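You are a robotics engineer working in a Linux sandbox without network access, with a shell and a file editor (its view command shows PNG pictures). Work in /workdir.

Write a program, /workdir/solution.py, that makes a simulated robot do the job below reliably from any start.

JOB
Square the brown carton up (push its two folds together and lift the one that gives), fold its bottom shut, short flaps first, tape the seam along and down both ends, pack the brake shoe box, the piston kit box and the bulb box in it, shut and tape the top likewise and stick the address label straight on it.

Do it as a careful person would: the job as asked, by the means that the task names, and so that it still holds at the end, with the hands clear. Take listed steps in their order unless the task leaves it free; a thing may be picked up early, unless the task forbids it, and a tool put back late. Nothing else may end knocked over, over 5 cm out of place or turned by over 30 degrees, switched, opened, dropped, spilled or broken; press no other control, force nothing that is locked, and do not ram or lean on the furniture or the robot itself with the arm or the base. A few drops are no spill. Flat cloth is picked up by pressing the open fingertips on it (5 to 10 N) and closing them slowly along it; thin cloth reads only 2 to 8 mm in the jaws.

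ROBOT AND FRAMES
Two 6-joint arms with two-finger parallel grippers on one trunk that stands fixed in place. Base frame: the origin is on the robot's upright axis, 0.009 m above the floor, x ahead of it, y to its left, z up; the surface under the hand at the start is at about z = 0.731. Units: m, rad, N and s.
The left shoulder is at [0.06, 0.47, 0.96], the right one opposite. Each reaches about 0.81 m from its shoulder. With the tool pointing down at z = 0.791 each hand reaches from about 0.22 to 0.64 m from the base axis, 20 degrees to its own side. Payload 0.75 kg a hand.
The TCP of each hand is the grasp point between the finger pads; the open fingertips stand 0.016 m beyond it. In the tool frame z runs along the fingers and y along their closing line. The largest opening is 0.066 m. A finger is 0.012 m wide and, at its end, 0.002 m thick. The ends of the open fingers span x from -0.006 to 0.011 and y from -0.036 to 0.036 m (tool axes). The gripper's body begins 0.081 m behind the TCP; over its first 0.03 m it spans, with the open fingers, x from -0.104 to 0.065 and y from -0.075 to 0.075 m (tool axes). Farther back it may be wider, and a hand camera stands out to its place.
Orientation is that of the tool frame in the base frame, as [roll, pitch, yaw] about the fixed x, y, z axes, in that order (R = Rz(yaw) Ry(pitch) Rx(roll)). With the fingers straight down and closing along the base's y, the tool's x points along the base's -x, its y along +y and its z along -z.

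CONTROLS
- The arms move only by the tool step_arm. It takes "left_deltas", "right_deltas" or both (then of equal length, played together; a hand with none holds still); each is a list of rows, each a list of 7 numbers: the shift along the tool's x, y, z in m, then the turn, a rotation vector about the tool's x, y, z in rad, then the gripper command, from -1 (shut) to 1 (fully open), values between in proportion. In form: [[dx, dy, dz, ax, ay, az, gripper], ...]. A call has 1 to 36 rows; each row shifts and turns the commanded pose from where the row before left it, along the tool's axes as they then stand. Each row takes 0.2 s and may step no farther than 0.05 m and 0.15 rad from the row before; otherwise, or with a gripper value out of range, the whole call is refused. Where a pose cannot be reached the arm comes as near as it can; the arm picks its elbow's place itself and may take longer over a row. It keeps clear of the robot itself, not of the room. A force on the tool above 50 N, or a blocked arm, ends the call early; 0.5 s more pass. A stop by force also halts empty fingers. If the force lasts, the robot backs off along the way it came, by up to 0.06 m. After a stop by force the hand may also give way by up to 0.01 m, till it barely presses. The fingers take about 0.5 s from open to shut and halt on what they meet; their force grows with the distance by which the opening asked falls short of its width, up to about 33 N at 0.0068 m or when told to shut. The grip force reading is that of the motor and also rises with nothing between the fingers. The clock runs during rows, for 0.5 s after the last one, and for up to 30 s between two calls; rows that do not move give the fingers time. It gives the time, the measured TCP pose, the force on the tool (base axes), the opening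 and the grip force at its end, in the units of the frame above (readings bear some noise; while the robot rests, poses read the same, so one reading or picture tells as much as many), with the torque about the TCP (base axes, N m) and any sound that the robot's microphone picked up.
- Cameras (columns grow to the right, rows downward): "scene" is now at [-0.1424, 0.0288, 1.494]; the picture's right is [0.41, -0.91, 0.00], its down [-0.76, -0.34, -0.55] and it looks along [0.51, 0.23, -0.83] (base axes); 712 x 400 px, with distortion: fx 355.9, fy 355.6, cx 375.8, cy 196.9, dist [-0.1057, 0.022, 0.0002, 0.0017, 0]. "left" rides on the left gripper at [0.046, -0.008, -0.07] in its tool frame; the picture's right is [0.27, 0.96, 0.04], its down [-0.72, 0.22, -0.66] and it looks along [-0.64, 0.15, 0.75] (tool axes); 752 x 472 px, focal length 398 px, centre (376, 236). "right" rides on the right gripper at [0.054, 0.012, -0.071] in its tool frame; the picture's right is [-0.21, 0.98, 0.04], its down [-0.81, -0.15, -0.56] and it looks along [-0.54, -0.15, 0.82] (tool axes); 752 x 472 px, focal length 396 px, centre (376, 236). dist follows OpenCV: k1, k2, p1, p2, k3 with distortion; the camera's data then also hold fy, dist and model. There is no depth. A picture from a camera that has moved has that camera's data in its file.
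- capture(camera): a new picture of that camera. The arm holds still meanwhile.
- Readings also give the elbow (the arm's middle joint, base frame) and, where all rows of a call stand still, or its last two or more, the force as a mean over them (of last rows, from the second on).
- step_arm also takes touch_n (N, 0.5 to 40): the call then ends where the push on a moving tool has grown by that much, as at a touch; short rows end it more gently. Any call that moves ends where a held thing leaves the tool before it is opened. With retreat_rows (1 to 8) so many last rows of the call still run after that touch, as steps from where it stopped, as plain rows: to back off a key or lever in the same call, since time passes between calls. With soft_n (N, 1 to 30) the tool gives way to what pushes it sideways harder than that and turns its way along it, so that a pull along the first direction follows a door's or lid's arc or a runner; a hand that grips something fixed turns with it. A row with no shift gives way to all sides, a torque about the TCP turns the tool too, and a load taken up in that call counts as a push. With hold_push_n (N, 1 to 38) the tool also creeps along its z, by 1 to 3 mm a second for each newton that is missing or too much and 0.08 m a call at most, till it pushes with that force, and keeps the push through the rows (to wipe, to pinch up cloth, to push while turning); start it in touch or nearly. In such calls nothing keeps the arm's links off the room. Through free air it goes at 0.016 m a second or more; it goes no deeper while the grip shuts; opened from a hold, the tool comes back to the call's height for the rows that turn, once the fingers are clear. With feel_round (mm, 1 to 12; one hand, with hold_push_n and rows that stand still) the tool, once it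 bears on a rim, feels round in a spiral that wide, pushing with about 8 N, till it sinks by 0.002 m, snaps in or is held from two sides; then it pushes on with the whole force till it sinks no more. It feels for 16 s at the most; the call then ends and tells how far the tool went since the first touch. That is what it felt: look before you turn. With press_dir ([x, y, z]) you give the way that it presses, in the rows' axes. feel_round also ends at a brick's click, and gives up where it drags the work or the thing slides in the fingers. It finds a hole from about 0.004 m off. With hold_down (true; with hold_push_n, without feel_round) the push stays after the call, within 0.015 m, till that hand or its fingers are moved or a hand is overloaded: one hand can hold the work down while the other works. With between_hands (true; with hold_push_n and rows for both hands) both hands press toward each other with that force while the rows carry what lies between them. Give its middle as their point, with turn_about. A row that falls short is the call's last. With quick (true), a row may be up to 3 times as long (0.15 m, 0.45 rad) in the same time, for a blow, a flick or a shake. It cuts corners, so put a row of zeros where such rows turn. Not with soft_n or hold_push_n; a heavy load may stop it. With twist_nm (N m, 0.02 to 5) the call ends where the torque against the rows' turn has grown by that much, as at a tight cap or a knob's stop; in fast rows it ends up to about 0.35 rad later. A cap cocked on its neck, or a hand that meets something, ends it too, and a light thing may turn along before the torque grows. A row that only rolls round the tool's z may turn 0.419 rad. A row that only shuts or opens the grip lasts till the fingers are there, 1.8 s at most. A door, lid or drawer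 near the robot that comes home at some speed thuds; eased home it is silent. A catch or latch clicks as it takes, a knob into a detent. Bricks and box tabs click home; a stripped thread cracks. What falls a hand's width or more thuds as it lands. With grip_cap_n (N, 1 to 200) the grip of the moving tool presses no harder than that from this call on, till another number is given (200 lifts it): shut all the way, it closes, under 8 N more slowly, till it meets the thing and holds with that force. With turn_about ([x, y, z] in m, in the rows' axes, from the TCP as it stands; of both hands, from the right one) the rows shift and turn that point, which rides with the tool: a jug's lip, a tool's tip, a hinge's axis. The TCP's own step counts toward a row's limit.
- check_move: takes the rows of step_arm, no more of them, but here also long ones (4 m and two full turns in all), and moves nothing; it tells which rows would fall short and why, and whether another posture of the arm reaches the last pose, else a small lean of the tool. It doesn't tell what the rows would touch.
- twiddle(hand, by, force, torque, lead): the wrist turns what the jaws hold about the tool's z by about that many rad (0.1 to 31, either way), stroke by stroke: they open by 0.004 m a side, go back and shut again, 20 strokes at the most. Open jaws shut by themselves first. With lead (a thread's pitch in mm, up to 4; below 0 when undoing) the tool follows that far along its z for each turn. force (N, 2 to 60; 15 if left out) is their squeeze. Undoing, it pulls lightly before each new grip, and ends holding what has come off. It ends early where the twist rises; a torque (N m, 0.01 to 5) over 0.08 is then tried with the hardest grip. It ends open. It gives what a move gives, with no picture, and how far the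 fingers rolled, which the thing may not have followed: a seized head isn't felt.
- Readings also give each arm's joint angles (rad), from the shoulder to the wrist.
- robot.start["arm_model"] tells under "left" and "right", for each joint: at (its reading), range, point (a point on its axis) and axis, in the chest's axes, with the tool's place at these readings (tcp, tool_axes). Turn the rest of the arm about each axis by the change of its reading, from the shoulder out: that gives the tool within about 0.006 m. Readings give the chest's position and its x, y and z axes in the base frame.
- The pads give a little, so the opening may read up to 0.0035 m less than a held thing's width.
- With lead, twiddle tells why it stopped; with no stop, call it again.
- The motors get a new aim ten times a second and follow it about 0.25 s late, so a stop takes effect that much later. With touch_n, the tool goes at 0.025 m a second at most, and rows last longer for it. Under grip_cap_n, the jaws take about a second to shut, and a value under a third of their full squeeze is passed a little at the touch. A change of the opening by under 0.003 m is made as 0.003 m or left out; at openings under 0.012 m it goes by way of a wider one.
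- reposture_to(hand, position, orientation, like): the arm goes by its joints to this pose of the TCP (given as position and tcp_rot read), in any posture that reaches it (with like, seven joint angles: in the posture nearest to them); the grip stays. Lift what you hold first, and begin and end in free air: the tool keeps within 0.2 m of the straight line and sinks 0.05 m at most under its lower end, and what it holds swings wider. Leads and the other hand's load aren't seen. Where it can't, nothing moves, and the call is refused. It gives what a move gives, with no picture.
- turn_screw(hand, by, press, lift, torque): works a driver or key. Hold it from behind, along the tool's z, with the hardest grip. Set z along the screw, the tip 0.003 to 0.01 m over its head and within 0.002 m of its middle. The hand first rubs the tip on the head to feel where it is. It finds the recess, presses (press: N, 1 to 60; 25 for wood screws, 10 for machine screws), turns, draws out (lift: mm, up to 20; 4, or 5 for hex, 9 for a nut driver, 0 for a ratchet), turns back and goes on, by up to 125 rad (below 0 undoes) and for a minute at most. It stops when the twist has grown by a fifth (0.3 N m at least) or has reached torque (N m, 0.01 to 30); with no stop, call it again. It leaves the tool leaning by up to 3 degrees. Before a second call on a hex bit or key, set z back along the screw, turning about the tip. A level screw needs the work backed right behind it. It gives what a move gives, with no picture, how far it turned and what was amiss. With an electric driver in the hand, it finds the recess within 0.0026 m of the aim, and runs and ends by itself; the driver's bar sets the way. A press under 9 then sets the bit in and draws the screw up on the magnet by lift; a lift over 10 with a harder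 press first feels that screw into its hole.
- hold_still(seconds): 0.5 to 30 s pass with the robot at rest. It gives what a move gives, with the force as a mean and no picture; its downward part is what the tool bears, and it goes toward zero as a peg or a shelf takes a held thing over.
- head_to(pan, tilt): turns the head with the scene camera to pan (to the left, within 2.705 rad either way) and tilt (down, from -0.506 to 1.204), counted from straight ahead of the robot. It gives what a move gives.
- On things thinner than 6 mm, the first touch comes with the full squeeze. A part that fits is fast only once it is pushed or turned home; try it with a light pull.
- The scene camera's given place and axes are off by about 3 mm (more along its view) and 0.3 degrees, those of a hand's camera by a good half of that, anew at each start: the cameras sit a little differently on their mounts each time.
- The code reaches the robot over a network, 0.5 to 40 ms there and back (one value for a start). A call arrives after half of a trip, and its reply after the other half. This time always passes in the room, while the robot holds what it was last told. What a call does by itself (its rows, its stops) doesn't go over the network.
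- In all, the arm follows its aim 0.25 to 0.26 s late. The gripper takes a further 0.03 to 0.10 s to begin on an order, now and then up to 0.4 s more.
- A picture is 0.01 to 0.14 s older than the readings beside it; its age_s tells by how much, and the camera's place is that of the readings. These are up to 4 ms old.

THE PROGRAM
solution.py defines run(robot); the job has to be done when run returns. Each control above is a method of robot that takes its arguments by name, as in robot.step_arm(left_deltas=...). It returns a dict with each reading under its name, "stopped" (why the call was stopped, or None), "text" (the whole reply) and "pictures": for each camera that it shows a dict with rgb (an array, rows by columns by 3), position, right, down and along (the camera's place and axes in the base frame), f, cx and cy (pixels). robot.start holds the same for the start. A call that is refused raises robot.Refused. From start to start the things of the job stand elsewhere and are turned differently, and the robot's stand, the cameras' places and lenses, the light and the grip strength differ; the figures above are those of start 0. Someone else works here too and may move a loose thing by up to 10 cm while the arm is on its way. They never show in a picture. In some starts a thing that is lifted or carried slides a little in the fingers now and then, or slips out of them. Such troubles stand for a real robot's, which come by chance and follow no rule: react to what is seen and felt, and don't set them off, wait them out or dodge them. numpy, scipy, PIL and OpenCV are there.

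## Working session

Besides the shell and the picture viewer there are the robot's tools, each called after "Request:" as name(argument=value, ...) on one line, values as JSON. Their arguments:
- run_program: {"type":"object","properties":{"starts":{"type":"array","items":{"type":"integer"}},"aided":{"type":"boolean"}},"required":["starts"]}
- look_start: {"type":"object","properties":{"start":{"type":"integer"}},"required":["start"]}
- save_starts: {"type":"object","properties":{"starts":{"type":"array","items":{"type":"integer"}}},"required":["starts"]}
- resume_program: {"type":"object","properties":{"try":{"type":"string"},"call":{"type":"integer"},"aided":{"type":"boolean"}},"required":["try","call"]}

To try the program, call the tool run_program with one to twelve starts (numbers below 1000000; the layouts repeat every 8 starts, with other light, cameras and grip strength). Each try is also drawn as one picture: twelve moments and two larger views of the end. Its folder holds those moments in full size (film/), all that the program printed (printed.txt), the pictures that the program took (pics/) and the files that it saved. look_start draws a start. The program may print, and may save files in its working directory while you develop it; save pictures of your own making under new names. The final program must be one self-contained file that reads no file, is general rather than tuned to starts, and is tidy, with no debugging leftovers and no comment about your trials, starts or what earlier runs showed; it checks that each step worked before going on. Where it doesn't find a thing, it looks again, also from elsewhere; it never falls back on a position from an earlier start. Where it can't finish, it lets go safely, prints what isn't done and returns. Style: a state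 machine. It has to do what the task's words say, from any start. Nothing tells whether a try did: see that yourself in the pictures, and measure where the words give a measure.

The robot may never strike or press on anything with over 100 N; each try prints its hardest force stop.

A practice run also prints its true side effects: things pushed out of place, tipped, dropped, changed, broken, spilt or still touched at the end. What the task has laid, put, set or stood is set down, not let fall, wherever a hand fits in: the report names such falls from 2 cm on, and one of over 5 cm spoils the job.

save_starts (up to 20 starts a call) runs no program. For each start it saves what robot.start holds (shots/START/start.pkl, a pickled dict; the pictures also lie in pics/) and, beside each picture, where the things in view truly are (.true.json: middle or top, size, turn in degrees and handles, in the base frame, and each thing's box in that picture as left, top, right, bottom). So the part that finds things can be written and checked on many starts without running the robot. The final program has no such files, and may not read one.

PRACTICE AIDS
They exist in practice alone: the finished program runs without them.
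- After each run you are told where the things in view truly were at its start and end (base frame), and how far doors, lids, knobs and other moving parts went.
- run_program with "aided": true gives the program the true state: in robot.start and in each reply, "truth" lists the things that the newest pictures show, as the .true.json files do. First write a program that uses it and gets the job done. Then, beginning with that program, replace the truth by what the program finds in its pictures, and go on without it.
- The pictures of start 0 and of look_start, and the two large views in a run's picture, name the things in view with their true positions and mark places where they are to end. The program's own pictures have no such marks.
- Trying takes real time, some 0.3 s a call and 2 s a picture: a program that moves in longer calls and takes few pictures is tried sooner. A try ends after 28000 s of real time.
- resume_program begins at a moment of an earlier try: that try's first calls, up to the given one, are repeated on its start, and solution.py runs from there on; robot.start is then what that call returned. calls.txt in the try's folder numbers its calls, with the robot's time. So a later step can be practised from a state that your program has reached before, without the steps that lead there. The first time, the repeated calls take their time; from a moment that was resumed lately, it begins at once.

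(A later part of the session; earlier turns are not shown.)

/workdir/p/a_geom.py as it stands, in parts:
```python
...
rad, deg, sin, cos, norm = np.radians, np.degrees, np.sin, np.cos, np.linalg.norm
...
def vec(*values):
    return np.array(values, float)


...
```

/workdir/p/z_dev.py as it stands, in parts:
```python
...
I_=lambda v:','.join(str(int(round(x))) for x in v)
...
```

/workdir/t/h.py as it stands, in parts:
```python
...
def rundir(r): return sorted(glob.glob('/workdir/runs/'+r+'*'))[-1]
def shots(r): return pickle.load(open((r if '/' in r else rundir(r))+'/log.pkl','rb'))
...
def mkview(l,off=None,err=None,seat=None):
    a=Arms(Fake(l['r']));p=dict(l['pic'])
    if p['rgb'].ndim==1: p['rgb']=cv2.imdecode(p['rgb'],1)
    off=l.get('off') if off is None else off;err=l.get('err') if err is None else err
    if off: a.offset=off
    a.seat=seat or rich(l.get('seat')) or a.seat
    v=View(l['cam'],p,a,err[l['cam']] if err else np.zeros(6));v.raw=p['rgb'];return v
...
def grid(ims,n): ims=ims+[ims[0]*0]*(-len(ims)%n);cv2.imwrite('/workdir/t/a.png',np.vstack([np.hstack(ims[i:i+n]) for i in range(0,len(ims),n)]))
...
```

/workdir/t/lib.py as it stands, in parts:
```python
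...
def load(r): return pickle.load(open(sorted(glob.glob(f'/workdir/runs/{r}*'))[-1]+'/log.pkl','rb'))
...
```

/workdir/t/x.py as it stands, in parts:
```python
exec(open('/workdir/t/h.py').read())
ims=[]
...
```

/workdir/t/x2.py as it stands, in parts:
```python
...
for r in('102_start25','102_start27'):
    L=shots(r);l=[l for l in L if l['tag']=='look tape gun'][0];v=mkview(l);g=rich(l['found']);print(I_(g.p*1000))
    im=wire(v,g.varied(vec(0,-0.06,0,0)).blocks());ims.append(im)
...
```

Request:
run_program(starts=[30,31,32,34,35,36], aided=true)

```text
start 30: the program ran to its end; ended at 509 s after 257 calls; force stops 0; side effects: pa carton back bottom is still touched; pa carton front bottom is still touched; pa gun is still touched; picture: runs/113_start30/film.png
truly, at the start (base frame, m): brown carton middle [0.451, -0.105, 0.737], turned -105.0 degrees; brake shoe box middle [0.476, 0.147, 0.758], turned 62.0 degrees; brown carton inside top [0.408, -0.094, 0.814], turned -105.0 degrees; piston kit box middle [0.391, 0.169, 0.759], turned 65.0 degrees; bulb box middle [0.555, 0.093, 0.756], turned -115.0 degrees; address label middle [0.657, 0.089, 0.81], turned -105.0 degrees; brown carton back bottom flap middle [0.327, -0.227, 0.746], turned to 0.0 degrees (shut 90.0, open 0.0); brown carton back wall middle [0.413, -0.25, 0.746], turned to 178.0 degrees (shut 90.0, open 0.0); brown carton front bottom flap middle [0.365, -0.082, 0.737], turned to 0.0 degrees (shut 90.0, open 0.0); brown carton left bottom flap middle [0.378, -0.049, 0.744], turned to 0.0 degrees (shut 90.0, open 0.0); brown carton left wall middle [0.46, -0.071, 0.744], turned to 2.0 degrees (shut 90.0, open 0.0); brown carton back top flap middle [0.499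, -0.272, 0.746], turned to 0.0 degrees (shut 90.0, open 0.0); brown carton front top flap middle [0.537, -0.127, 0.737], turned to 0.0 degrees (shut 90.0, open 0.0); brown carton left top flap middle [0.542, -0.092, 0.744], turned to 0.0 degrees (shut 90.0, open 0.0); carton leaflet middle [0.716, -0.252, 0.868], turned -105.0 degrees; red tape gun middle [0.411, -0.478, 0.764], turned -29.0 degrees
truly, at the end (base frame, m): brown carton middle [0.332, -0.129, 0.862], turned -61.0 degrees; brake shoe box middle [0.472, 0.146, 0.758], turned 59.0 degrees; brown carton inside top [0.4, -0.093, 0.906], turned -61.0 degrees; piston kit box middle [0.391, 0.169, 0.759], turned 65.0 degrees; bulb box middle [0.557, 0.092, 0.756], turned -113.0 degrees; brown carton left bottom flap middle [0.364, -0.028, 0.908], turned to 90.0 degrees (shut 90.0, open 0.0); brown carton back bottom flap middle [0.433, -0.073, 0.912], turned to 90.3 degrees (shut 90.0, open 0.0); brown carton front bottom flap middle [0.366, -0.111, 0.912], turned to 90.3 degrees (shut 90.0, open 0.0); brown carton left wall middle [0.346, 0.006, 0.862], turned to 90.2 degrees (shut 90.0, open 0.0); red tape gun middle [0.532, -0.331, 1.04], turned 116.0 degrees; brown carton right bottom flap middle [0.435, -0.157, 0.908], turned to 90.0 degrees (shut 90.0, open 0.0); brown carton left top flap middle [0.346, 0.006, 0.777], turned to 0.1 degrees (shut 90.0, open 0.0); brown carton right wall middle [0.453, -0.19, 0.862], turned to 90.2 degrees (shut 90.0, open 0.0); brown carton front top flap middle [0.334, -0.129, 0.773], turned to 2.3 degrees (shut 90.0, open 0.0); brown carton right top flap middle [0.453, -0.19, 0.777], turned to 0.4 degrees (shut 90.0, open 0.0); carton leaflet middle [0.716, -0.252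, 0.868], turned -105.0 degrees
truly, parts that move: brown carton back bottom flap turns from 90 (shut) to 0 (open) degrees: 0 at the start, -0.5 to 90.3 on the way, 90.3 at the end; brown carton back wall turns from 90 (shut) to 0 (open) degrees: 178 at the start, 46.4 to 178 on the way, 89.8 at the end; brown carton front bottom flap turns from 90 (shut) to 0 (open) degrees: 0 at the start, -0.6 to 90.3 on the way, 90.3 at the end; brown carton left bottom flap turns from 90 (shut) to 0 (open) degrees: 0 at the start, -0.3 to 129.3 on the way, 90 at the end; brown carton left wall turns from 90 (shut) to 0 (open) degrees: 2 at the start, 2 to 133.6 on the way, 90.2 at the end; brown carton back top flap turns from 90 (shut) to 0 (open) degrees: 0 at the start, -0.3 to 2.8 on the way, -0.2 at the end; brown carton front top flap turns from 90 (shut) to 0 (open) degrees: 0 at the start, -1 to 2.4 on the way, 2.3 at the end; brown carton left top flap turns from 90 (shut) to 0 (open) degrees: 0 at the start, -0.1 to 0.1 on the way, 0.1 at the end
square: the left hand cannot reach that far
square: the carton is not to be seen as it should stand
square: the carton is not to be seen as it should stand
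tape: the tape gun does not hang straight in the jaws

start 31: the program ran to its end; ended at 1245 s after 636 calls; force stops 0; side effects: none; picture: runs/113_start31/film.png
truly, at the start (base frame, m): brown carton middle [0.45, -0.102, 0.735], turned -104.0 degrees; brake shoe box middle [0.383, 0.111, 0.753], turned -89.0 degrees; brown carton inside top [0.406, -0.091, 0.812], turned -104.0 degrees; piston kit box middle [0.535, 0.115, 0.755], turned 61.0 degrees; bulb box middle [0.459, 0.134, 0.751], turned 67.0 degrees; address label middle [0.654, 0.095, 0.808], turned -104.0 degrees; brown carton back bottom flap middle [0.327, -0.225, 0.744], turned to 0.0 degrees (shut 90.0, open 0.0); brown carton back wall middle [0.413, -0.247, 0.744], turned to 178.0 degrees (shut 90.0, open 0.0); brown carton front bottom flap middle [0.363, -0.08, 0.735], turned to 0.0 degrees (shut 90.0, open 0.0); brown carton left bottom flap middle [0.376, -0.047, 0.742], turned to 0.0 degrees (shut 90.0, open 0.0); brown carton left wall middle [0.458, -0.067, 0.742], turned to 2.0 degrees (shut 90.0, open 0.0); brown carton back top flap middle [0.499, -0.269, 0.744], turned to 0.0 degrees (shut 90.0, open 0.0); brown carton front top flap middle [0.536, -0.123, 0.735], turned to 0.0 degrees (shut 90.0, open 0.0); brown carton left top flap middle [0.54, -0.088, 0.742], turned to 0.0 degrees (shut 90.0, open 0.0); label feeder middle [0.679, 0.088, 0.771], turned -104.0 degrees; carton leaflet middle [0.716, -0.246, 0.866], turned -104.0 degrees
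truly, at the end (base frame, m): address label middle [0.419, -0.104, 0.838], turned -151.0 degrees; brown carton right top flap middle [0.453, -0.168, 0.832], turned to 89.9 degrees (shut 90.0, open 0.0); brown carton back top flap middle [0.385, -0.122, 0.836], turned to 90.2 degrees (shut 90.0, open 0.0); brown carton right wall middle [0.471, -0.202, 0.785], turned to 89.5 degrees (shut 90.0, open 0.0); brown carton back wall middle [0.351, -0.14, 0.785], turned to 90.5 degrees (shut 90.0, open 0.0); brown carton front top flap middle [0.452, -0.084, 0.836], turned to 90.2 degrees (shut 90.0, open 0.0); red tape gun middle [0.417, -0.51, 0.762], turned -116.0 degrees; brown carton left top flap middle [0.384, -0.038, 0.832], turned to 89.9 degrees (shut 90.0, open 0.0)
truly, parts that move: brown carton back bottom flap turns from 90 (shut) to 0 (open) degrees: 0 at the start, 0 to 90.3 on the way, 90 at the end; brown carton back wall turns from 90 (shut) to 0 (open) degrees: 178 at the start, 45 to 178 on the way, 90.5 at the end; brown carton front bottom flap turns from 90 (shut) to 0 (open) degrees: 0 at the start, 0 to 90.3 on the way, 90 at the end; brown carton left bottom flap turns from 90 (shut) to 0 (open) degrees: 0 at the start, 0 to 127.9 on the way, 89.8 at the end; brown carton left wall turns from 90 (shut) to 0 (open) degrees: 2 at the start, 2 to 135 on the way, 89.5 at the end; brown carton back top flap turns from 90 (shut) to 0 (open) degrees: 0 at the start, -2.8 to 90.3 on the way, 90.2 at the end; brown carton front top flap turns from 90 (shut) to 0 (open) degrees: 0 at the start, -2.3 to 90.3 on the way, 90.2 at the end; brown carton left top flap turns from 90 (shut) to 0 (open) degrees: 0 at the start, 0 to 121.3 on the way, 89.9 at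 the end
pick_box: the jaws have missed the piston kit box
check_label: the label is not to be seen as it should stand
check_label: the label is not to be seen as it should stand
check_label: the label is not to be seen as it should stand

start 32: the program ran to its end; ended at 559 s after 278 calls; force stops 0; side effects: pa gun is still touched; picture: runs/113_start32/film.png
truly, at the start (base frame, m): brown carton middle [0.451, -0.077, 0.733], turned -102.0 degrees; brake shoe box middle [0.369, 0.165, 0.751], turned -101.0 degrees; brown carton inside top [0.407, -0.068, 0.81], turned -102.0 degrees; piston kit box middle [0.481, 0.194, 0.752], turned -119.0 degrees; bulb box middle [0.538, 0.12, 0.749], turned -104.0 degrees; address label middle [0.648, 0.126, 0.806], turned -102.0 degrees; brown carton back bottom flap middle [0.333, -0.205, 0.742], turned to 0.0 degrees (shut 90.0, open 0.0); brown carton front bottom flap middle [0.364, -0.059, 0.733], turned to 0.0 degrees (shut 90.0, open 0.0); brown carton left bottom flap middle [0.375, -0.025, 0.74], turned to 0.0 degrees (shut 90.0, open 0.0); brown carton back wall middle [0.42, -0.224, 0.742], turned to 178.0 degrees (shut 90.0, open 0.0); brown carton left wall middle [0.459, -0.043, 0.74], turned to 2.0 degrees (shut 90.0, open 0.0); brown carton back top flap middle [0.506, -0.243, 0.742], turned to 0.0 degrees (shut 90.0, open 0.0); brown carton front top flap middle [0.538, -0.096, 0.733], turned to 0.0 degrees (shut 90.0, open 0.0); brown carton left top flap middle [0.542, -0.061, 0.74], turned to 0.0 degrees (shut 90.0, open 0.0); red tape gun middle [0.403, -0.457, 0.76], turned -69.0 degrees; carton leaflet middle [0.722, -0.213, 0.864], turned -102.0 degrees
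truly, at the end (base frame, m): brown carton middle [0.343, -0.131, 0.858], turned -60.0 degrees; brown carton inside top [0.409, -0.093, 0.902], turned -60.0 degrees; piston kit box middle [0.481, 0.194, 0.752], turned -119.0 degrees; bulb box middle [0.538, 0.12, 0.749], turned -104.0 degrees; address label middle [0.648, 0.126, 0.806], turned -102.0 degrees; red tape gun middle [0.292, 0.097, 0.896], turned -70.0 degrees; brown carton left wall middle [0.354, 0.003, 0.858], turned to 89.3 degrees (shut 90.0, open 0.0); brown carton left bottom flap middle [0.373, -0.03, 0.904], turned to 90.0 degrees (shut 90.0, open 0.0); brown carton left top flap middle [0.355, 0.002, 0.773], turned to 1.5 degrees (shut 90.0, open 0.0); brown carton back bottom flap middle [0.444, -0.075, 0.908], turned to 90.3 degrees (shut 90.0, open 0.0); brown carton front bottom flap middle [0.376, -0.112, 0.908], turned to 90.3 degrees (shut 90.0, open 0.0); brown carton front top flap middle [0.343, -0.131, 0.769], turned to 0.9 degrees (shut 90.0, open 0.0); brown carton right bottom flap middle [0.447, -0.157, 0.904], turned to 90.0 degrees (shut 90.0, open 0.0); brown carton right wall middle [0.466, -0.191, 0.858], turned to 89.3 degrees (shut 90.0, open 0.0); label feeder middle [0.674, 0.12, 0.769], turned -102.0 degrees; brown carton right top flap middle [0.466, -0.191, 0.773], turned to -0.0 degrees (shut 90.0, open 0.0)
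truly, parts that move: brown carton back bottom flap turns from 90 (shut) to 0 (open) degrees: 0 at the start, 0 to 90.3 on the way, 90.3 at the end; brown carton front bottom flap turns from 90 (shut) to 0 (open) degrees: 0 at the start, 0 to 90.4 on the way, 90.3 at the end; brown carton left bottom flap turns from 90 (shut) to 0 (open) degrees: 0 at the start, 0 to 130.7 on the way, 90 at the end; brown carton back wall turns from 90 (shut) to 0 (open) degrees: 178 at the start, 45 to 178 on the way, 90.6 at the end; brown carton left wall turns from 90 (shut) to 0 (open) degrees: 2 at the start, 2 to 135 on the way, 89.3 at the end; brown carton back top flap turns from 90 (shut) to 0 (open) degrees: 0 at the start, -1.7 to 2.1 on the way, -1.7 at the end; brown carton front top flap turns from 90 (shut) to 0 (open) degrees: 0 at the start, -1.1 to 3 on the way, 0.9 at the end; brown carton left top flap turns from 90 (shut) to 0 (open) degrees: 0 at the start, 0 to 2 on the way, 1.5 at the end
tape: the tape gun does not hang straight in the jaws
tape: stopped in row 7 (right hand): the arm was blocked; the commanded pose is now the measured one
recover: stopped in row 6 (right hand): the arm was blocked; the commanded pose is now the measured one
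recover: stopped in row 6 (right hand): the arm was blocked; the commanded pose is now the measured one

start 34: the program ran to its end; ended at 1149 s after 559 calls; force stops 0; side effects: none; picture: runs/113_start34/film.png
truly, at the start (base frame, m): brown carton middle [0.442, -0.044, 0.735], turned -92.0 degrees; brake shoe box middle [0.481, 0.22, 0.755], turned -77.0 degrees; brown carton inside top [0.398, -0.042, 0.812], turned -92.0 degrees; piston kit box middle [0.571, 0.183, 0.756], turned -102.0 degrees; bulb box middle [0.65, 0.227, 0.753], turned -93.0 degrees; address label middle [0.742, 0.218, 0.809], turned -97.0 degrees; brown carton left bottom flap middle [0.359, -0.005, 0.742], turned to 0.0 degrees (shut 90.0, open 0.0); brown carton front bottom flap middle [0.353, -0.04, 0.735], turned to 0.0 degrees (shut 90.0, open 0.0); brown carton back bottom flap middle [0.347, -0.19, 0.744], turned to 0.0 degrees (shut 90.0, open 0.0); brown carton left wall middle [0.444, -0.009, 0.742], turned to 2.0 degrees (shut 90.0, open 0.0); brown carton back wall middle [0.436, -0.194, 0.744], turned to 178.0 degrees (shut 90.0, open 0.0); brown carton left top flap middle [0.528, -0.013, 0.742], turned to 0.0 degrees (shut 90.0, open 0.0); brown carton front top flap middle [0.531, -0.048, 0.735], turned to 0.0 degrees (shut 90.0, open 0.0); brown carton back top flap middle [0.524, -0.198, 0.744], turned to 0.0 degrees (shut 90.0, open 0.0)
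truly, at the end (base frame, m): address label middle [0.419, -0.102, 0.838], turned -149.0 degrees; brown carton right top flap middle [0.457, -0.168, 0.833], turned to 89.9 degrees (shut 90.0, open 0.0); brown carton back top flap middle [0.387, -0.124, 0.836], turned to 90.2 degrees (shut 90.0, open 0.0); brown carton back wall middle [0.354, -0.144, 0.786], turned to 90.9 degrees (shut 90.0, open 0.0); brown carton right wall middle [0.476, -0.201, 0.786], turned to 89.1 degrees (shut 90.0, open 0.0); brown carton front top flap middle [0.453, -0.084, 0.836], turned to 90.2 degrees (shut 90.0, open 0.0); brown carton left top flap middle [0.384, -0.04, 0.833], turned to 89.9 degrees (shut 90.0, open 0.0); red tape gun middle [0.53, -0.425, 0.762], turned -30.0 degrees
truly, parts that move: brown carton left bottom flap turns from 90 (shut) to 0 (open) degrees: 0 at the start, -0.3 to 129.2 on the way, 89.9 at the end; brown carton front bottom flap turns from 90 (shut) to 0 (open) degrees: 0 at the start, -0.2 to 90.3 on the way, 90 at the end; brown carton back bottom flap turns from 90 (shut) to 0 (open) degrees: 0 at the start, -0.2 to 90.3 on the way, 90 at the end; brown carton left wall turns from 90 (shut) to 0 (open) degrees: 2 at the start, 2 to 135 on the way, 89.1 at the end; brown carton back wall turns from 90 (shut) to 0 (open) degrees: 178 at the start, 45 to 178 on the way, 90.9 at the end; brown carton left top flap turns from 90 (shut) to 0 (open) degrees: 0 at the start, 0 to 121.9 on the way, 89.9 at the end; brown carton front top flap turns from 90 (shut) to 0 (open) degrees: 0 at the start, -1.2 to 90.3 on the way, 90.2 at the end; brown carton back top flap turns from 90 (shut) to 0 (open) degrees: 0 at the start, -1.9 to 90.3 on the way,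 90.2 at the end
pick_box: the jaws have missed the piston kit box

start 35: the program ran to its end; ended at 1318 s after 626 calls; force stops 0; side effects: pa carton back top is still touched; pa carton front top is still touched; pa gun is still touched; picture: runs/113_start35/film.png
truly, at the start (base frame, m): brown carton middle [0.428, 0.043, 0.735], turned -87.0 degrees; brake shoe box middle [0.302, 0.265, 0.755], turned -77.0 degrees; brown carton inside top [0.383, 0.041, 0.811], turned -87.0 degrees; piston kit box middle [0.388, 0.317, 0.757], turned -77.0 degrees; bulb box middle [0.465, 0.276, 0.753], turned -92.0 degrees; address label middle [0.573, 0.283, 0.808], turned -82.0 degrees; brown carton front bottom flap middle [0.339, 0.038, 0.735], turned to 0.0 degrees (shut 90.0, open 0.0); brown carton back bottom flap middle [0.348, -0.111, 0.744], turned to 0.0 degrees (shut 90.0, open 0.0); brown carton left bottom flap middle [0.341, 0.074, 0.741], turned to 0.0 degrees (shut 90.0, open 0.0); brown carton back wall middle [0.436, -0.106, 0.744], turned to 178.0 degrees (shut 90.0, open 0.0); brown carton left wall middle [0.426, 0.078, 0.741], turned to 2.0 degrees (shut 90.0, open 0.0); brown carton front top flap middle [0.517, 0.048, 0.735], turned to 0.0 degrees (shut 90.0, open 0.0); brown carton back top flap middle [0.525, -0.101, 0.744], turned to 0.0 degrees (shut 90.0, open 0.0); brown carton left top flap middle [0.511, 0.083, 0.741], turned to 0.0 degrees (shut 90.0, open 0.0); label feeder middle [0.598, 0.287, 0.77], turned -82.0 degrees; carton leaflet middle [0.701, -0.019, 0.866], turned -90.0 degrees
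truly, at the end (base frame, m): brown carton middle [0.443, -0.084, 0.785], turned -65.0 degrees; brake shoe box middle [0.409, -0.179, 0.763], turned 24.0 degrees; address label middle [0.573, 0.283, 0.808], turned -82.0 degrees; brown carton left top flap middle [0.343, -0.051, 0.832], turned to 90.0 degrees (shut 90.0, open 0.0); brown carton front top flap middle [0.408, -0.1, 0.836], turned to 90.3 degrees (shut 90.0, open 0.0); brown carton back top flap middle [0.339, -0.136, 0.836], turned to 90.3 degrees (shut 90.0, open 0.0); brown carton left wall middle [0.326, -0.017, 0.785], turned to 88.9 degrees (shut 90.0, open 0.0); red tape gun middle [0.494, -0.359, 0.966], turned 100.0 degrees; brown carton back wall middle [0.305, -0.152, 0.785], turned to 91.1 degrees (shut 90.0, open 0.0); brown carton right top flap middle [0.405, -0.185, 0.832], turned to 90.0 degrees (shut 90.0, open 0.0); brown carton right wall middle [0.421, -0.219, 0.785], turned to 88.9 degrees (shut 90.0, open 0.0); carton leaflet middle [0.701, -0.019, 0.866], turned -90.0 degrees; folded pink t-shirt middle [0.388, -0.679, 0.762], turned -89.0 degrees; label feeder middle [0.598, 0.287, 0.77], turned -82.0 degrees
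truly, parts that move: brown carton front bottom flap turns from 90 (shut) to 0 (open) degrees: 0 at the start, 0 to 90.4 on the way, 90 at the end; brown carton back bottom flap turns from 90 (shut) to 0 (open) degrees: 0 at the start, 0 to 90.3 on the way, 90 at the end; brown carton left bottom flap turns from 90 (shut) to 0 (open) degrees: 0 at the start, 0 to 130.7 on the way, 89.9 at the end; brown carton back wall turns from 90 (shut) to 0 (open) degrees: 178 at the start, 45 to 178 on the way, 91.1 at the end; brown carton left wall turns from 90 (shut) to 0 (open) degrees: 2 at the start, 2 to 135 on the way, 88.9 at the end; brown carton front top flap turns from 90 (shut) to 0 (open) degrees: 0 at the start, -1.1 to 90.3 on the way, 90.3 at the end; brown carton back top flap turns from 90 (shut) to 0 (open) degrees: 0 at the start, -1.7 to 90.3 on the way, 90.3 at the end; brown carton left top flap turns from 90 (shut) to 0 (open) degrees: 0 at the start, 0 to 121.7 on the way, 90 at the end
tape: the tape gun does not hang straight in the jaws
tape: the tape gun does not hang straight in the jaws
tape: the tape gun does not hang straight in the jaws
tape: the tape gun does not hang straight in the jaws

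start 36: the program ran to its end; ended at 651 s after 318 calls; force stops 2, the hardest at 50 N; side effects: pa gun is still touched; picture: runs/113_start36/film.png
truly, at the start (base frame, m): brown carton middle [0.413, -0.099, 0.747], turned -83.0 degrees; brake shoe box middle [0.404, 0.141, 0.767], turned -93.0 degrees; brown carton inside top [0.369, -0.105, 0.824], turned -83.0 degrees; piston kit box middle [0.57, 0.072, 0.769], turned 48.0 degrees; bulb box middle [0.506, 0.171, 0.765], turned 95.0 degrees; address label middle [0.685, 0.166, 0.82], turned -104.0 degrees; brown carton left bottom flap middle [0.324, -0.075, 0.754], turned to 0.0 degrees (shut 90.0, open 0.0); brown carton front bottom flap middle [0.325, -0.11, 0.747], turned to 0.0 degrees (shut 90.0, open 0.0); brown carton left wall middle [0.408, -0.064, 0.754], turned to 2.0 degrees (shut 90.0, open 0.0); brown carton back bottom flap middle [0.344, -0.259, 0.756], turned to 0.0 degrees (shut 90.0, open 0.0); brown carton back wall middle [0.432, -0.248, 0.756], turned to 178.0 degrees (shut 90.0, open 0.0); brown carton left top flap middle [0.493, -0.054, 0.754], turned to 0.0 degrees (shut 90.0, open 0.0); brown carton front top flap middle [0.501, -0.088, 0.747], turned to 0.0 degrees (shut 90.0, open 0.0); brown carton back top flap middle [0.52, -0.237, 0.756], turned to 0.0 degrees (shut 90.0, open 0.0); red tape gun middle [0.387, -0.441, 0.774], turned -45.0 degrees; carton leaflet middle [0.744, -0.191, 0.878], turned -105.0 degrees
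truly, at the end (base frame, m): brown carton middle [0.329, -0.132, 0.872], turned -64.0 degrees; brake shoe box middle [0.404, 0.184, 0.767], turned -103.0 degrees; brown carton inside top [0.398, -0.098, 0.916], turned -64.0 degrees; piston kit box middle [0.57, 0.072, 0.769], turned 48.0 degrees; bulb box middle [0.506, 0.171, 0.765], turned 95.0 degrees; address label middle [0.685, 0.166, 0.82], turned -104.0 degrees; red tape gun middle [0.767, -0.53, 1.114], turned -110.0 degrees; carton leaflet middle [0.764, -0.206, 0.878], turned -99.0 degrees
truly, parts that move: brown carton left bottom flap turns from 90 (shut) to 0 (open) degrees: 0 at the start, 0 to 128.1 on the way, 90 at the end; brown carton front bottom flap turns from 90 (shut) to 0 (open) degrees: 0 at the start, -0.6 to 90.3 on the way, 90.3 at the end; brown carton left wall turns from 90 (shut) to 0 (open) degrees: 2 at the start, 2 to 135 on the way, 88.1 at the end; brown carton back bottom flap turns from 90 (shut) to 0 (open) degrees: 0 at the start, -1.3 to 90.3 on the way, 90.3 at the end; brown carton back wall turns from 90 (shut) to 0 (open) degrees: 178 at the start, 45 to 178 on the way, 91.9 at the end; brown carton left top flap turns from 90 (shut) to 0 (open) degrees: 0 at the start, 0 to 2.6 on the way, 1.4 at the end; brown carton front top flap turns from 90 (shut) to 0 (open) degrees: 0 at the start, -1.3 to 4.8 on the way, 0.3 at the end; brown carton back top flap turns from 90 (shut) to 0 (open) degrees: 0 at the start, -2.3 to 2.7 on the way, -1.3 at the end
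tape: stopped in row 13 (right hand): the arm was blocked; the commanded pose is now the measured one
tape: stopped in row 8 (right hand): the arm was blocked; the commanded pose is now the measured one
recover: stopped in row 4 (right hand): the force on the tool passed its limit at 50 N (the readings are from after the stop); the commanded pose is now the measured one
recover: stopped in row 5 (right hand): the force on the tool passed its limit at 50 N (the readings are from after the stop); the commanded pose is now the measured one
```

```bash
cd /workdir; for s in 30 31 32 34 35 36; do echo "#### $s"; grep -E "aside|  roll|TROUBLE|STOP|hangs|feeder|look label|around r|eased" runs/113_start$s/log.txt | sed -E 's/ F\([^)]*\)//g; s/\| sq.*(droop.*)/\1/; s/\| sq.*//' | tr '\n' ';' | sed 's/;  roll/\n roll/g; s/;  around/\n around/g; s/   */ /g' | cut -c1-640; echo; done
```

```text
#### 30
 [20] look label(659,90,809,-14) by(21,-63,-14) 0 1.00 ; [23] TROUBLE the left hand cannot reach that far |; [29] TROUBLE the carton is not to be seen as it should stand |; [33] TROUBLE the carton is not to be seen as it should stand |; around r(342,-455,754) lag(1,-2,-5) w34 |; eased r(342,-456,754) lag(1,-1,0) w34 |; aside 5 0.1; [56] TROUBLE the tape gun does not hang straight in the jaws r(561,-344,1114) lag(-1,1,2) w19 |;

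#### 31
 [20] look label(649,94,808,-14) by(18,-61,-14) 0 1.00 ; around r(429,-442,749) lag(3,-1,-2) w34 |; aside 3 0.18; aside 3 0.13; aside 1 0.16; aside 0 0.15
 roll 142,-41>1,4,-1 126,-41>-4,1,2r 126,-38>-5,2,0 126,-22>-6,1,-5 126,-3>-7,0,-7r 128,20>-6,2,1 103,20>-3,3,1 101,12>-1,3,-4r 88,20>-3,3,-2 86,12>1,4,-5r 75,12>3,2,-5 50,12>1,1,-5r 0,12>1,4,-5r -60,12>2,6,-5rr -103,12>3,9,-6rr -107,14>-5,7,-8 -132,12>-8,6,-7 -132,-13>-8,8,-6 -126,-13>3,10,-16 -126,-16>5,5,-28r -126,-31>6,4,-17 -126,-50>5,4,-5 -126,-50>1,7,0s -152,-50>4,7,-5 -166,60>5,6,2 100,100>6,4,-3; [74] TROUBLE the jaws have missed the piston kit box l(523,103,769) lag(1,-2,9) w0 |; around r(429,-442,750) lag(1,1,-3) w34 |; eased r(428,-442,751) lag(2,0,-1) w34 |; aside 1 0.22; aside 0 0.18; aside 3 0.19; aside 1 0.19
 roll 142,-41>1,4,-2 126,-41>-3,1,0 126,-38>-5,3,-1r 126,-22>-6,3,-2 126,-3>-7,2,-3r 128,20>-6,3,-2 103,20>-4,5,1 101,12>0,2,-5r 88,20>-3,4,-3 86,12>-2,2,-5r 75,12>2,6,-6 50,12>3,3,-5r 0,12>2,5,-7rr -60,12>4,6,-6rr -103,12>4,9,-7rr -107,14>-4,8,-9 -132,12>-7,4,-8 -132,-13>-7,8,-5 -126,-13>5,10,-15 -126,-16>8,3,-31r -126,-31>9,5,-16sr -126,-50>9,3,-9srsr -126,-50>5,6,-2rs -152,-50>12,8,-3 -166,60>10,8,1 100,100>10,6,-2; [105] look label(649,94,808,-14) by(0,0,0) 0 1.00 ; [106] look label(653,98,808,-14) by(3,3,-1) 0 0.98 l(554,154,919) lag(1,0,-3) w66 ; hangs 1.0229573 0.68931836; feeder 0.0; [113] look label(611,-58,837,-6) by(193,4

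#### 32
 [20] look label(645,127,805,-11) by(8,-52,-11) 0 1.00 ; around r(365,-394,749) lag(0,-1,-4) w33 |; eased r(364,-394,749) lag(0,-1,0) w34 |; aside 23 0.24; [41] TROUBLE the tape gun does not hang straight in the jaws r(561,-345,1112) lag(2,0,1) w19 |; around r(357,-418,749) lag(1,-1,0) w34 |; aside 6 0.23; aside 6 0.23; aside 3 0.23; aside 0 0.23; STOP 263 stopped in row 7 (right hand): the arm was blocked; the commanded pose is now the measured one; [52] TROUBLE stopped in row 7 (right hand): the arm was blocked; the commanded pose is now the measured one r(280,179,940) lag(0,0,0) w20 |
 roll 142,-41>0,0,-4 126,-41>-1,1,-1r 126,-38>-1,1,-2 126,-22>-3,-1,-3r 126,-3>-4,1,-3r 128,20>-3,1,1 103,20>-1,0,-1 101,12>2,1,3r 88,20>0,0,4 86,12>2,1,2r 75,12>3,-3,2r 50,12>3,-5,2r 0,12>3,-3,2r -60,12>4,-3,1rr -103,12>4,-1,0 -107,14>-1,-3,0 -132,12>0,-2,-5 -132,-13>1,1,-2 -126,-13>6,1,-10 -126,-16>8,-1,-20 -126,-31>11,0,-4s -126,-50>11,-1,1; STOP 270 stopped in row 6 (right hand): the arm was blocked; the commanded pose is now the measured one; [52] TROUBLE stopped in row 6 (right hand): the arm was blocked; the commanded pose is now the measured one l(570,264,1071) lag(7,-6,-32) w0 r(279,178,930) lag(0,0,0) w20 |; STOP 277 stopp

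#### 34
 [22] look label(742,218,808,-7) by(99,8,-7) 0 1.00 ; around r(461,-406,749) lag(2,-1,-2) w34 |; aside 3 0.17; aside -2 0.15; aside 1 0.16; aside -1 0.15
 roll 142,-41>1,2,-3 126,-41>2,3,2r 126,-38>2,1,-2r 126,-22>2,0,-4r 126,-3>2,-1,-6r 128,20>3,4,0 103,20>1,4,3 101,12>4,3,2r 88,20>1,3,3 86,12>2,2,1r 75,12>6,5,2 50,12>7,3,1r 0,12>6,7,2r -60,12>7,9,3rr -103,12>5,11,3rr -107,14>2,9,2 -132,12>1,8,-4 -132,-13>2,11,-2 -126,-13>5,12,-12r -126,-16>6,12,-14r -126,-31>6,10,-2 -126,-50>6,7,0 -126,-50>5,10,5s -152,-50>6,10,-1 -166,60>8,11,2 100,100>7,10,3; [69] TROUBLE the jaws have missed the piston kit box l(578,186,777) lag(-1,1,-1) w0 |; around r(460,-409,750) lag(-1,-1,-2) w34 |; aside 2 0.22; aside 3 0.12; aside 6 0.12; aside 3 0.12
 roll 142,-41>1,3,-2 126,-41>-4,2,1 126,-38>-5,1,-1r 126,-22>-6,2,-4 126,-3>-6,1,-4r 128,20>-6,3,0 103,20>-4,3,0 101,12>-2,2,-4r 88,20>-3,3,-4 86,12>-1,2,-5r 75,12>3,2,-5 50,12>2,-1,-5r 0,12>4,-1,-5r -60,12>4,3,-5rr -103,12>4,3,-4rr -107,14>-3,3,-5 -132,12>-4,1,-8 -132,-13>-4,7,-1 -126,-13>7,7,-10 -126,-16>13,2,-25r -126,-31>14,0,-14sr -126,-50>14,-1,-10r -126,-50>11,4,1s -152,-50>14,3,-3 -166,60>15,4,0 100,100>12,3,0; [111] look label(742,218,808,-7) by(0,0,0) 0 1.00 ; [112] look label(747,217,808,-7) by(5,-1,0) 0 0.97 l(637,256,918) lag(1,0,-1) w66 ; hangs 0.9660071 0.6406144; feeder 0.3; [119] look label(423,-102,838,-59) by(-2,3

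#### 35
 [24] look label(576,287,807,8) by(-63,-16,8) 0 1.00 | bro(428,43,735)-87/0; around r(446,-354,748) lag(-1,0,-2) w34 |; aside 17 0.27; aside -9 0.14; aside -8 0.16; aside -4 0.19
 roll 142,-41>0,-7,-1 126,-41>0,-8,-1r 126,-38>-2,-8,-2 126,-22>-4,-8,-5r 126,-3>-4,-8,-5 128,20>-5,-7,1r 103,20>-3,-7,1 101,12>-1,-8,-2r 88,20>-2,-6,0 86,12>1,-7,-2r 75,12>2,0,-3 50,12>2,6,-3r 0,12>3,11,-3r -60,12>3,12,-2rr -103,12>3,13,-2r -107,14>-4,14,-3 -132,12>-4,11,-6 -132,-13>-2,14,-3 -126,-13>9,18,-11 -126,-16>14,15,-25r -126,-31>19,12,-17 -126,-50>19,13,-1 -126,-50>16,14,1s -152,-50>14,14,-1 -166,60>14,13,0 100,100>13,12,-1; around r(444,-399,748) lag(-1,0,-2) w34 |; aside 25 0.26; [97] TROUBLE the tape gun does not hang straight in the jaws r(528,-387,1038) lag(0,0,3) w18 |; around r(439,-357,748) lag(2,1,-2) w34 |; aside

#### 36
 [20] look label(684,159,821,-14) by(64,8,-14) 0 1.00 ; around r(322,-405,761) lag(0,-1,-1) w34 |; aside 9 0.2; aside 1 0.26; aside -5 0.24; aside -20 0.03; STOP 196 stopped in row 13 (right hand): the arm was blocked; the commanded pose is now the measured one; [44] TROUBLE stopped in row 13 (right hand): the arm was blocked; the commanded pose is now the measured one r(416,-69,1122) lag(0,0,0) w25 |
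 roll 142,-41>1,0,-2 126,-41>8,0,-2r 126,-38>8,-4,-5 126,-22>8,-3,-6r 126,-3>8,-3,-6r 128,20>9,-1,1 103,20>7,1,2 101,12>21,-5,-12r 88,20>28,1,-8r 86,12>29,-4,-24 75,12>34,-4,-26 50,12>39,-1,-27! 0,12>45,1,-30!r; around r(332,-415,761) lag(1,-2,-1) w34 |; aside 4 0.36; aside 3 0.3; aside 3 0.3; aside 1 0.3; STOP 296 stopped in row 8 (right hand): the arm was blocked; the commanded pose is now the measured one; [58] TROUBLE stopped in row 8 (right hand): the arm was blocked; the commanded pose is now the measured one l(437,14,938) lag(-14,-2,-38) w0 r(302,192,1066) lag(-1,1,0) w26 | snap
 roll 142,-41>1,1,-2 126,-41>-5,0,0 126,-38>-5,0,-2r 126,-22>-6,0,-2 126,-3>-6,1,-4r 128,20>-5,3,2 103,20>-5,1,1 101,12>-4,-1,-6r 88,20>-4,1,-4 86,12>-2,1,-6r 75,12>1,2,-6 50,12>3,0,-6r 0,12>2,0,-5rr -60,12>1,1,-6rr -103,12>0,4,-5r -107,14>-5,2,-6 -132,12>-8,1,-5; STOP 306 stopped in row 4 (right hand): the force on the tool passed its limit at 50 N (the readings are from after the stop); the commanded pose is now the measured one; [58] TROUBLE stopped in row 4 (right hand): the force on the tool passed its limit at 50 N (the readings are from after the stop); the commanded pose is now the measured one l(326,366,1137) lag(4,-16,-17)
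```

```bash
cd /workdir && for s in 30 31 32 34 35 36; do echo "#### $s"; grep -E "around r|beside|righted|look tape|droop.*" runs/113_start$s/log.txt | sed -E 's/ F\([^)]*\)//g; s/\| sq.*(droop[-0-9]*).*/\1/; s/\| sq.*//; s/ [lr]\([^)]*\) lag\([^)]*\)//g; s/look carto.*(droop)/\1/; s/TROUBLE.*(droop)/T \1/; s/\[[0-9]+\] //' | tr '\n' ';' | sed 's/   */ /g; s/look tape //g' | cut -c1-1100; echo; done; cat > /tmp/l.py <<'EOF'
exec(open('/workdir/t/h.py').read())
ims=[]
for r,I in(('113_start30',[56]),('113_start32',[41]),('113_start35',[97]),('113_start36',[40,41,44])):
    L=shots(r)
    for i in I: s=L[i];im=cv2.resize(mkview(s).raw[...,::-1],(376,236),interpolation=cv2.INTER_AREA);cv2.putText(im,f'{r[-2:]} {i}',(3,14),0,.5,(0,255,255));ims.append(im)
grid(ims,3)
EOF
python3 /tmp/l.py
```

```text
#### 30
 (418,-478,762,-29) by(-49,49,-29) 0 0.84 w66 w66 ; (418,-478,762,-29) by(0,0,0) 0 0.81 w0 ; (414,-476,762,-28) by(-4,2,0) 0 1.00 w34 ; around w34 |; droop15; beside w19 |; righted w19 |; droop1;

#### 31
 (411,-496,761,-112) by(-50,28,-112) 0 0.94 w66 w66 ; (415,-519,761,-115) by(4,-23,-3) 0 0.95 w0 ; (416,-515,761,-115) by(2,3,0) 0 0.96 w34 ; around w34 |; droop16; beside w20 |; righted w19 |; droop1; (414,-518,761,-115) by(-2,-3,0) 0 0.95 w0 ; (416,-514,761,-115) by(2,4,0) 0 0.97 w34 ; around w34 |; droop17; beside w20 |; righted w20 |; droop-1;

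#### 32
 (408,-459,759,-69) by(-60,42,-69) 0 0.95 w66 w66 ; (408,-459,759,-69) by(0,0,0) 0 0.97 w0 ; (406,-456,759,-69) by(-2,3,0) 0 0.78 w34 ; around w33 |; droop62; beside w19 |; righted w19 |; droop7; (402,-480,763,-67) by(-4,1,2) 0 0.98 w0 ; (402,-480,763,-67) by(0,0,-1) 0 0.72 w34 ; around w34 |; droop62; beside w19 |; righted w19 |; droop1;

#### 34
 (540,-430,762,-30) by(67,40,-30) 0 0.98 w66 w66 ; (540,-430,762,-30) by(0,0,0) 0 0.98 w0 ; (534,-428,762,-30) by(-6,2,0) 0 0.85 w34 ; around w34 |; droop62; beside w19 |; righted w19 |; droop1; (536,-431,762,-29) by(2,-3,1) 0 0.91 w0 ; (531,-430,762,-28) by(-6,1,1) 0 0.91 w34 ; around w34 |; droop17; beside w19 |; righted w19 |; droop1;

#### 35
 (521,-345,760,-6) by(52,32,-6) 0 0.87 w66 w66 | bro(428,43,735)-87/0; (521,-346,760,-7) by(0,0,0) 0 0.77 w0 ; (518,-345,760,-6) by(-3,1,1) 0 0.99 w34 ; around w34 |; droop61; beside w19 |; righted w19 |; droop5; (520,-389,760,-6) by(2,-5,0) 0 0.94 w0 ; (516,-388,760,-5) by(-4,1,0) 0 0.99 w34 ; around w34 |; droop61; beside w19 |; righted w18 |; droop7; (518,-347,760,-6) by(0,-3,-1) 0 0.82 w0 ; (514,-346,760,-5) by(-3,1,1) 0 0.99 w34 ; around w34 |; droop62; beside w19 |; righted w18 |; droop8; (520,-348,760,-6) by(2,-4,0) 0 0.78 w0 ; (516,-347,760,-5) by(-3,1,1) 0 0.99 w34 ; around w34 |; droop61; beside w19 |; righted w18 |; droop8; (520,-347,760,-6) by(2,-2,-1) 0 0.87 w0 ; (517,-346,760,-6) by(-3,1,1) 0 1.00 w34 ; around w34 |; droop61; beside w19 |; righted w18 |; droop8;

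#### 36
 (385,-449,774,-46) by(-66,81,-46) 0 0.97 w66 w66 ; (385,-449,774,-46) by(0,0,0) 0 0.96 w0 ; (384,-446,774,-46) by(-1,3,0) 0 0.74 w34 ; around w34 |; droop66; beside w27 |; righted w19 |; droop3; (396,-459,774,-46) by(12,-13,0) 0 0.97 w0 ; (396,-456,774,-46) by(-1,3,0) 0 0.77 w34 ; around w34 |; droop15; beside w20 |; righted w20 |; droop2;
```

View /workdir/t/a.png

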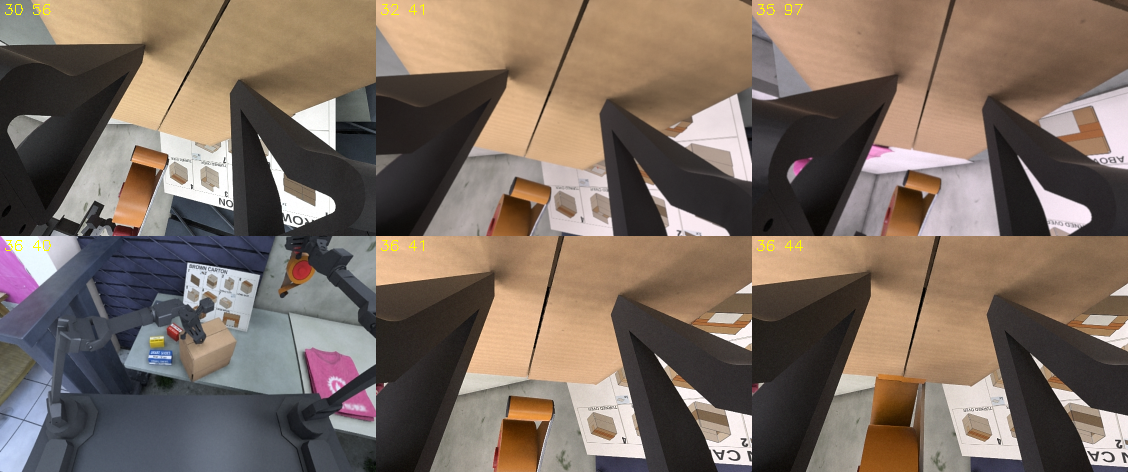

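```bash
cd /workdir && cat > t/jt.py <<'EOF'
# jt.py run hand a b : joint lag (commanded - reading) by call
exec(open('/workdir/t/h.py').read())
r,h,a,b=sys.argv[1:5]
for n,st,d,rep in pickle.load(open(rundir(r)+'/saves.pkl','rb'))[1]:
    if int(a)<=n<=int(b) and h+'_position' in rep:
        q=np.delete(rep[h+'_joint angles'],2);print(n,st[:7],'*' if d[h][4] else ' ','q',I_(deg(q)),'lag',I_(1000*(d[h][1]-q)),'p',I_(vec(*rep[h+'_position'])*1000),'F',I_(rep[h+'_force']),'T',I_(vec(*rep[h+'_wrist_torque'])*100),'w%.1f'%(rep[h+'_gripper_width']*1000),'g%.0f'%rep[h+'_gripper_force'])
EOF
python3 t/jt.py 113_start32 right 255 271; echo; python3 t/jt.py 113_start36 right 287 306;  echo; python3 t/jt.py 113_start36 right 160 183
```

```text
255 tape * q 76,22,92,48,-56,-66 lag 1,-5,-27,-13,-1,-15 p 321,72,1147 F -3,-13,-4 T 35,-14,-13 w18.4 g23
256 tape * q 84,41,69,57,-51,-105 lag 2,-9,-30,-7,-2,-32 p 260,182,1091 F -2,-16,-3 T 50,0,-10 w18.4 g23
257 tape   q 84,41,69,57,-51,-105 lag 2,-9,-30,-7,-2,-32 p 260,182,1091 F -2,-17,-4 T 47,4,-8 w18.4 g23
258 tape * q 85,53,55,68,-45,-130 lag 3,-16,-18,-12,3,-27 p 252,227,1012 F -1,-18,-2 T 49,-1,-9 w18.4 g23
259 tape * q 85,53,58,66,-46,-129 lag -18,-95,-5,-15,-6,-38 p 256,222,994 F 0,33,-14 T 82,32,-27 w18.9 g23
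260 tape * q 85,53,60,65,-46,-127 lag -22,-110,2,-19,-11,-41 p 256,219,982 F 1,38,-15 T 70,53,14 w19.2 g24
261 tape * q 85,53,60,64,-46,-127 lag -13,-19,-21,-13,-9,-54 p 256,218,981 F -4,-13,-4 T 83,38,-5 w19.5 g23
262 tape * q 85,53,61,62,-47,-123 lag -12,-10,2,-12,-13,-49 p 256,216,969 F -1,8,1 T 74,64,-7 w19.5 g23
263 tape * q 84,52,71,55,-52,-104 lag -92,-387,310,-170,-161,548 p 262,190,946 F -1,-12,-2 T 62,-1,-11 w20.1 g23
264 tape   q 84,52,71,55,-52,-104 lag 0,-40,-9,-16,-7,-21 p 262,190,946 F 0,5,-5 T 36,26,5 w20.1 g23
265 recover   q 84,52,71,55,-52,-104 lag 0,-40,-9,-16,-7,-21 p 262,190,946 F 1,5,-6 T 34,23,5 w20.1 g23
266 recover   q 84,52,71,55,-52,-104 lag 0,-40,-9,-16,-7,-21 p 262,190,946 F 0,5,-5 T 32,27,11 w20.1 g23
267 recover   q 84,52,71,55,-52,-104 lag 0,-40,-9,-16,-7,-21 p 262,190,946 F 1,4,-5 T 36,22,10 w20.1 g23
268 recover   q 84,52,71,55,-52,-104 lag 0,-40,-9,-16,-7,-21 p 262,190,946 F 1,4,-6 T 34,23,10 w20.1 g23
269 recover * q 84,52,71,55,-52,-104 lag 0,-40,-9,-9,-7,-21 p 262,190,946 F 1,4,-5 T 41,22,0 w20.1 g23
270 recover * q 84,52,71,58,-50,-108 lag -1,-249,-67,112,60,-240 p 262,189,935 F 1,6,-2 T 28,33,12 w20.1 g23
271 recover   q 84,52,71,58,-50,-108 lag 0,-40,-9,-14,-6,-21 p 262,189,935 F 1,0,-5 T 34,15,11 w20.1 g23

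287 tape   q 49,-2,125,32,-55,-27 lag 6,5,-8,5,4,-2 p 435,-169,1156 F -2,-6,5 T -1,17,14 w19.5 g33
288 tape   q 49,-2,125,32,-55,-27 lag 6,5,-8,5,4,-2 p 435,-169,1156 F -2,-5,4 T -11,17,16 w19.5 g33
289 tape   q 49,-2,125,32,-55,-27 lag 6,5,-8,5,4,-2 p 436,-168,1156 F -2,-5,6 T -6,12,10 w19.5 g34
290 tape * q 58,3,118,42,-57,-39 lag 4,10,-5,-3,1,10 p 412,-113,1155 F -1,-6,6 T -21,4,8 w19.5 g33
291 tape * q 66,9,109,50,-60,-47 lag 4,7,-4,0,2,6 p 389,-57,1153 F -1,-7,5 T -19,15,19 w19.5 g33
292 tape * q 70,15,102,54,-62,-52 lag 3,5,-3,8,9,1 p 372,-16,1152 F -1,-8,7 T -30,25,24 w19.5 g33
293 tape * q 74,20,94,56,-59,-66 lag 1,-12,-16,-12,-5,-17 p 350,33,1148 F -4,-9,-4 T 29,-12,-9 w19.5 g33
294 tape * q 82,39,69,66,-55,-107 lag 1,-17,-9,-18,-1,-13 p 297,154,1094 F -2,-14,-5 T 44,-7,-22 w19.5 g33
295 tape   q 82,39,69,66,-55,-107 lag 1,-17,-9,-20,-1,-13 p 297,154,1094 F -2,-14,-4 T 41,-4,-17 w19.5 g33
296 tape * q 82,47,56,75,-51,-120 lag 33,113,-75,40,46,-361 p 306,185,1061 F 1,10,-1 T 77,33,46 w25.7 g33
297 tape   q 82,47,56,75,-51,-120 lag 2,-41,-11,-17,-3,-23 p 306,185,1060 F 0,-3,-6 T 44,-3,46 w25.7 g33
298 recover   q 82,47,56,75,-51,-120 lag 0,-41,-11,-15,-2,-26 p 306,185,1061 F 1,0,-6 T 30,18,1 w25.7 g33
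299 recover   q 82,47,56,75,-51,-120 lag 0,-41,-11,-15,-2,-26 p 306,185,1061 F -1,0,-5 T 30,10,8 w25.7 g33
300 recover   q 82,47,56,75,-51,-120 lag 0,-41,-11,-15,-2,-26 p 306,185,1061 F 0,0,-6 T 30,16,-1 w25.7 g33
301 recover * q 82,47,57,75,-51,-120 lag 0,-41,-7,-20,-7,-17 p 306,185,1058 F 2,10,-3 T 28,20,4 w25.7 g34
302 recover * q 82,47,52,81,-49,-129 lag 3,-107,-23,-11,4,-25 p 306,190,1081 F 2,16,-14 T 33,-1,-20 w25.7 g33
303 recover * q 82,47,43,89,-48,-141 lag 3,-64,-21,-8,5,-27 p 304,195,1124 F 0,0,-9 T 32,2,-22 w25.7 g33
304 recover * q 24,46,43,90,-48,-141 lag -5,-45,-21,-17,-2,-15 p 750,-320,1136 F 15,7,-2 T 34,-1,15 w25.7 g33
305 recover   q 24,46,43,90,-48,-141 lag -3,-45,-21,-17,-2,-15 p 750,-320,1136 F 15,6,-3 T 32,-12,23 w25.7 g33
306 recover * q 22,45,47,83,-39,-141 lag -96,-316,73,-350,449,-25 p 765,-315,1124 F -12,-6,-5 T 21,-16,11 w25.4 g33

160 take_gu * q 14,16,139,3,23,-117 lag 2,4,-1,0,-7,5 p 324,-402,762 F -3,-3,19 T -17,33,-7 w19.5 g33
161 take_gu * q 1,-9,97,3,90,-128 lag -4,-38,-17,-1,5,-7 p 377,-453,1077 F 0,1,-9 T 21,5,-4 w27.1 g33
163 right_g * q -1,1,70,3,108,-129 lag -1,-5,-21,-4,5,5 p 410,-465,1160 F -10,1,-12 T 24,3,-1 w26.7 g33
164 right_g * q -1,1,69,3,108,-103 lag 0,-13,-9,-6,2,10 p 412,-465,1160 F -9,0,-11 T 27,-5,5 w26.7 g32
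165 right_g * q 7,15,68,44,98,-103 lag 5,-14,-9,16,-4,-6 p 466,-284,1123 F -10,-1,-10 T -10,16,0 w26.7 g33
166 right_g * q 15,11,81,43,85,-102 lag 4,-52,3,14,-9,-1 p 435,-226,1084 F 13,3,0 T -6,32,18 w26.7 g34
167 right_g * q 8,30,89,96,112,-122 lag 7,-14,3,25,9,-12 p 437,-230,1098 F 2,-2,-2 T -62,3,-11 w18.8 g33
168 right_g * q 7,30,87,97,114,-120 lag -4,-55,-14,18,9,-4 p 442,-241,1111 F 3,0,-9 T -21,12,-17 w18.8 g33
169 right_g * q 6,24,78,104,113,-104 lag -1,-51,-16,20,-1,-9 p 442,-249,1205 F 2,-1,-9 T -10,6,18 w18.5 g33
170 right_g * q 3,0,90,91,11,-94 lag 2,-50,-3,26,-12,-36 p 614,-400,1258 F 12,0,-2 T 10,-11,31 w18.2 g33
171 right_g * q 3,0,90,92,10,-96 lag 2,-50,-3,3,-9,-8 p 615,-403,1259 F 11,0,-2 T 12,-15,22 w18.2 g33
172 right_g   q 3,0,90,92,-13,-96 lag 4,-26,-16,2,-8,-16 p 617,-480,1255 F -1,-1,-3 T 17,-16,22 w18.2 g34
173 right_g * q 3,0,90,93,-14,-97 lag 4,-26,-16,-16,-2,1 p 617,-484,1254 F -2,-2,-3 T 19,-22,27 w18.2 g33
175 tape * q 9,-2,128,-8,-51,44 lag 4,-40,-4,3,-21,15 p 533,-370,1136 F 10,1,-6 T -16,15,-6 w18.2 g33
177 tape * q 3,23,131,-7,-74,67 lag -2,-12,-9,5,-12,24 p 557,-418,978 F -7,0,1 T -38,4,-5 w18.2 g33
178 tape * q 5,22,132,-4,-75,65 lag 30,-47,3,-9,-5,49 p 550,-411,981 F 11,-8,-11 T -84,-60,6 w18.5 g33
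179 tape * q 5,22,132,-6,-74,66 lag 10,-46,-17,-3,-6,57 p 551,-409,981 F 2,-3,-12 T -77,-69,-3 w18.5 g33
180 tape * q 5,19,132,-6,-71,66 lag 15,-47,-2,-6,-5,59 p 551,-409,996 F 7,-4,-13 T -78,-71,9 w18.5 g33
181 tape * q 5,15,132,-7,-67,67 lag 14,-48,-14,5,-4,58 p 551,-408,1017 F 3,-4,-13 T -79,-70,5 w18.5 g33
182 tape * q 7,5,131,-6,-58,56 lag 4,-48,-19,6,-1,8 p 542,-390,1085 F 2,-2,-12 T -18,-40,6 w18.5 g33
183 tape * q 38,-6,126,17,-48,-15 lag 7,-8,-14,8,-8,-7 p 461,-213,1173 F -4,-7,-2 T -9,7,11 w18.5 g33
```

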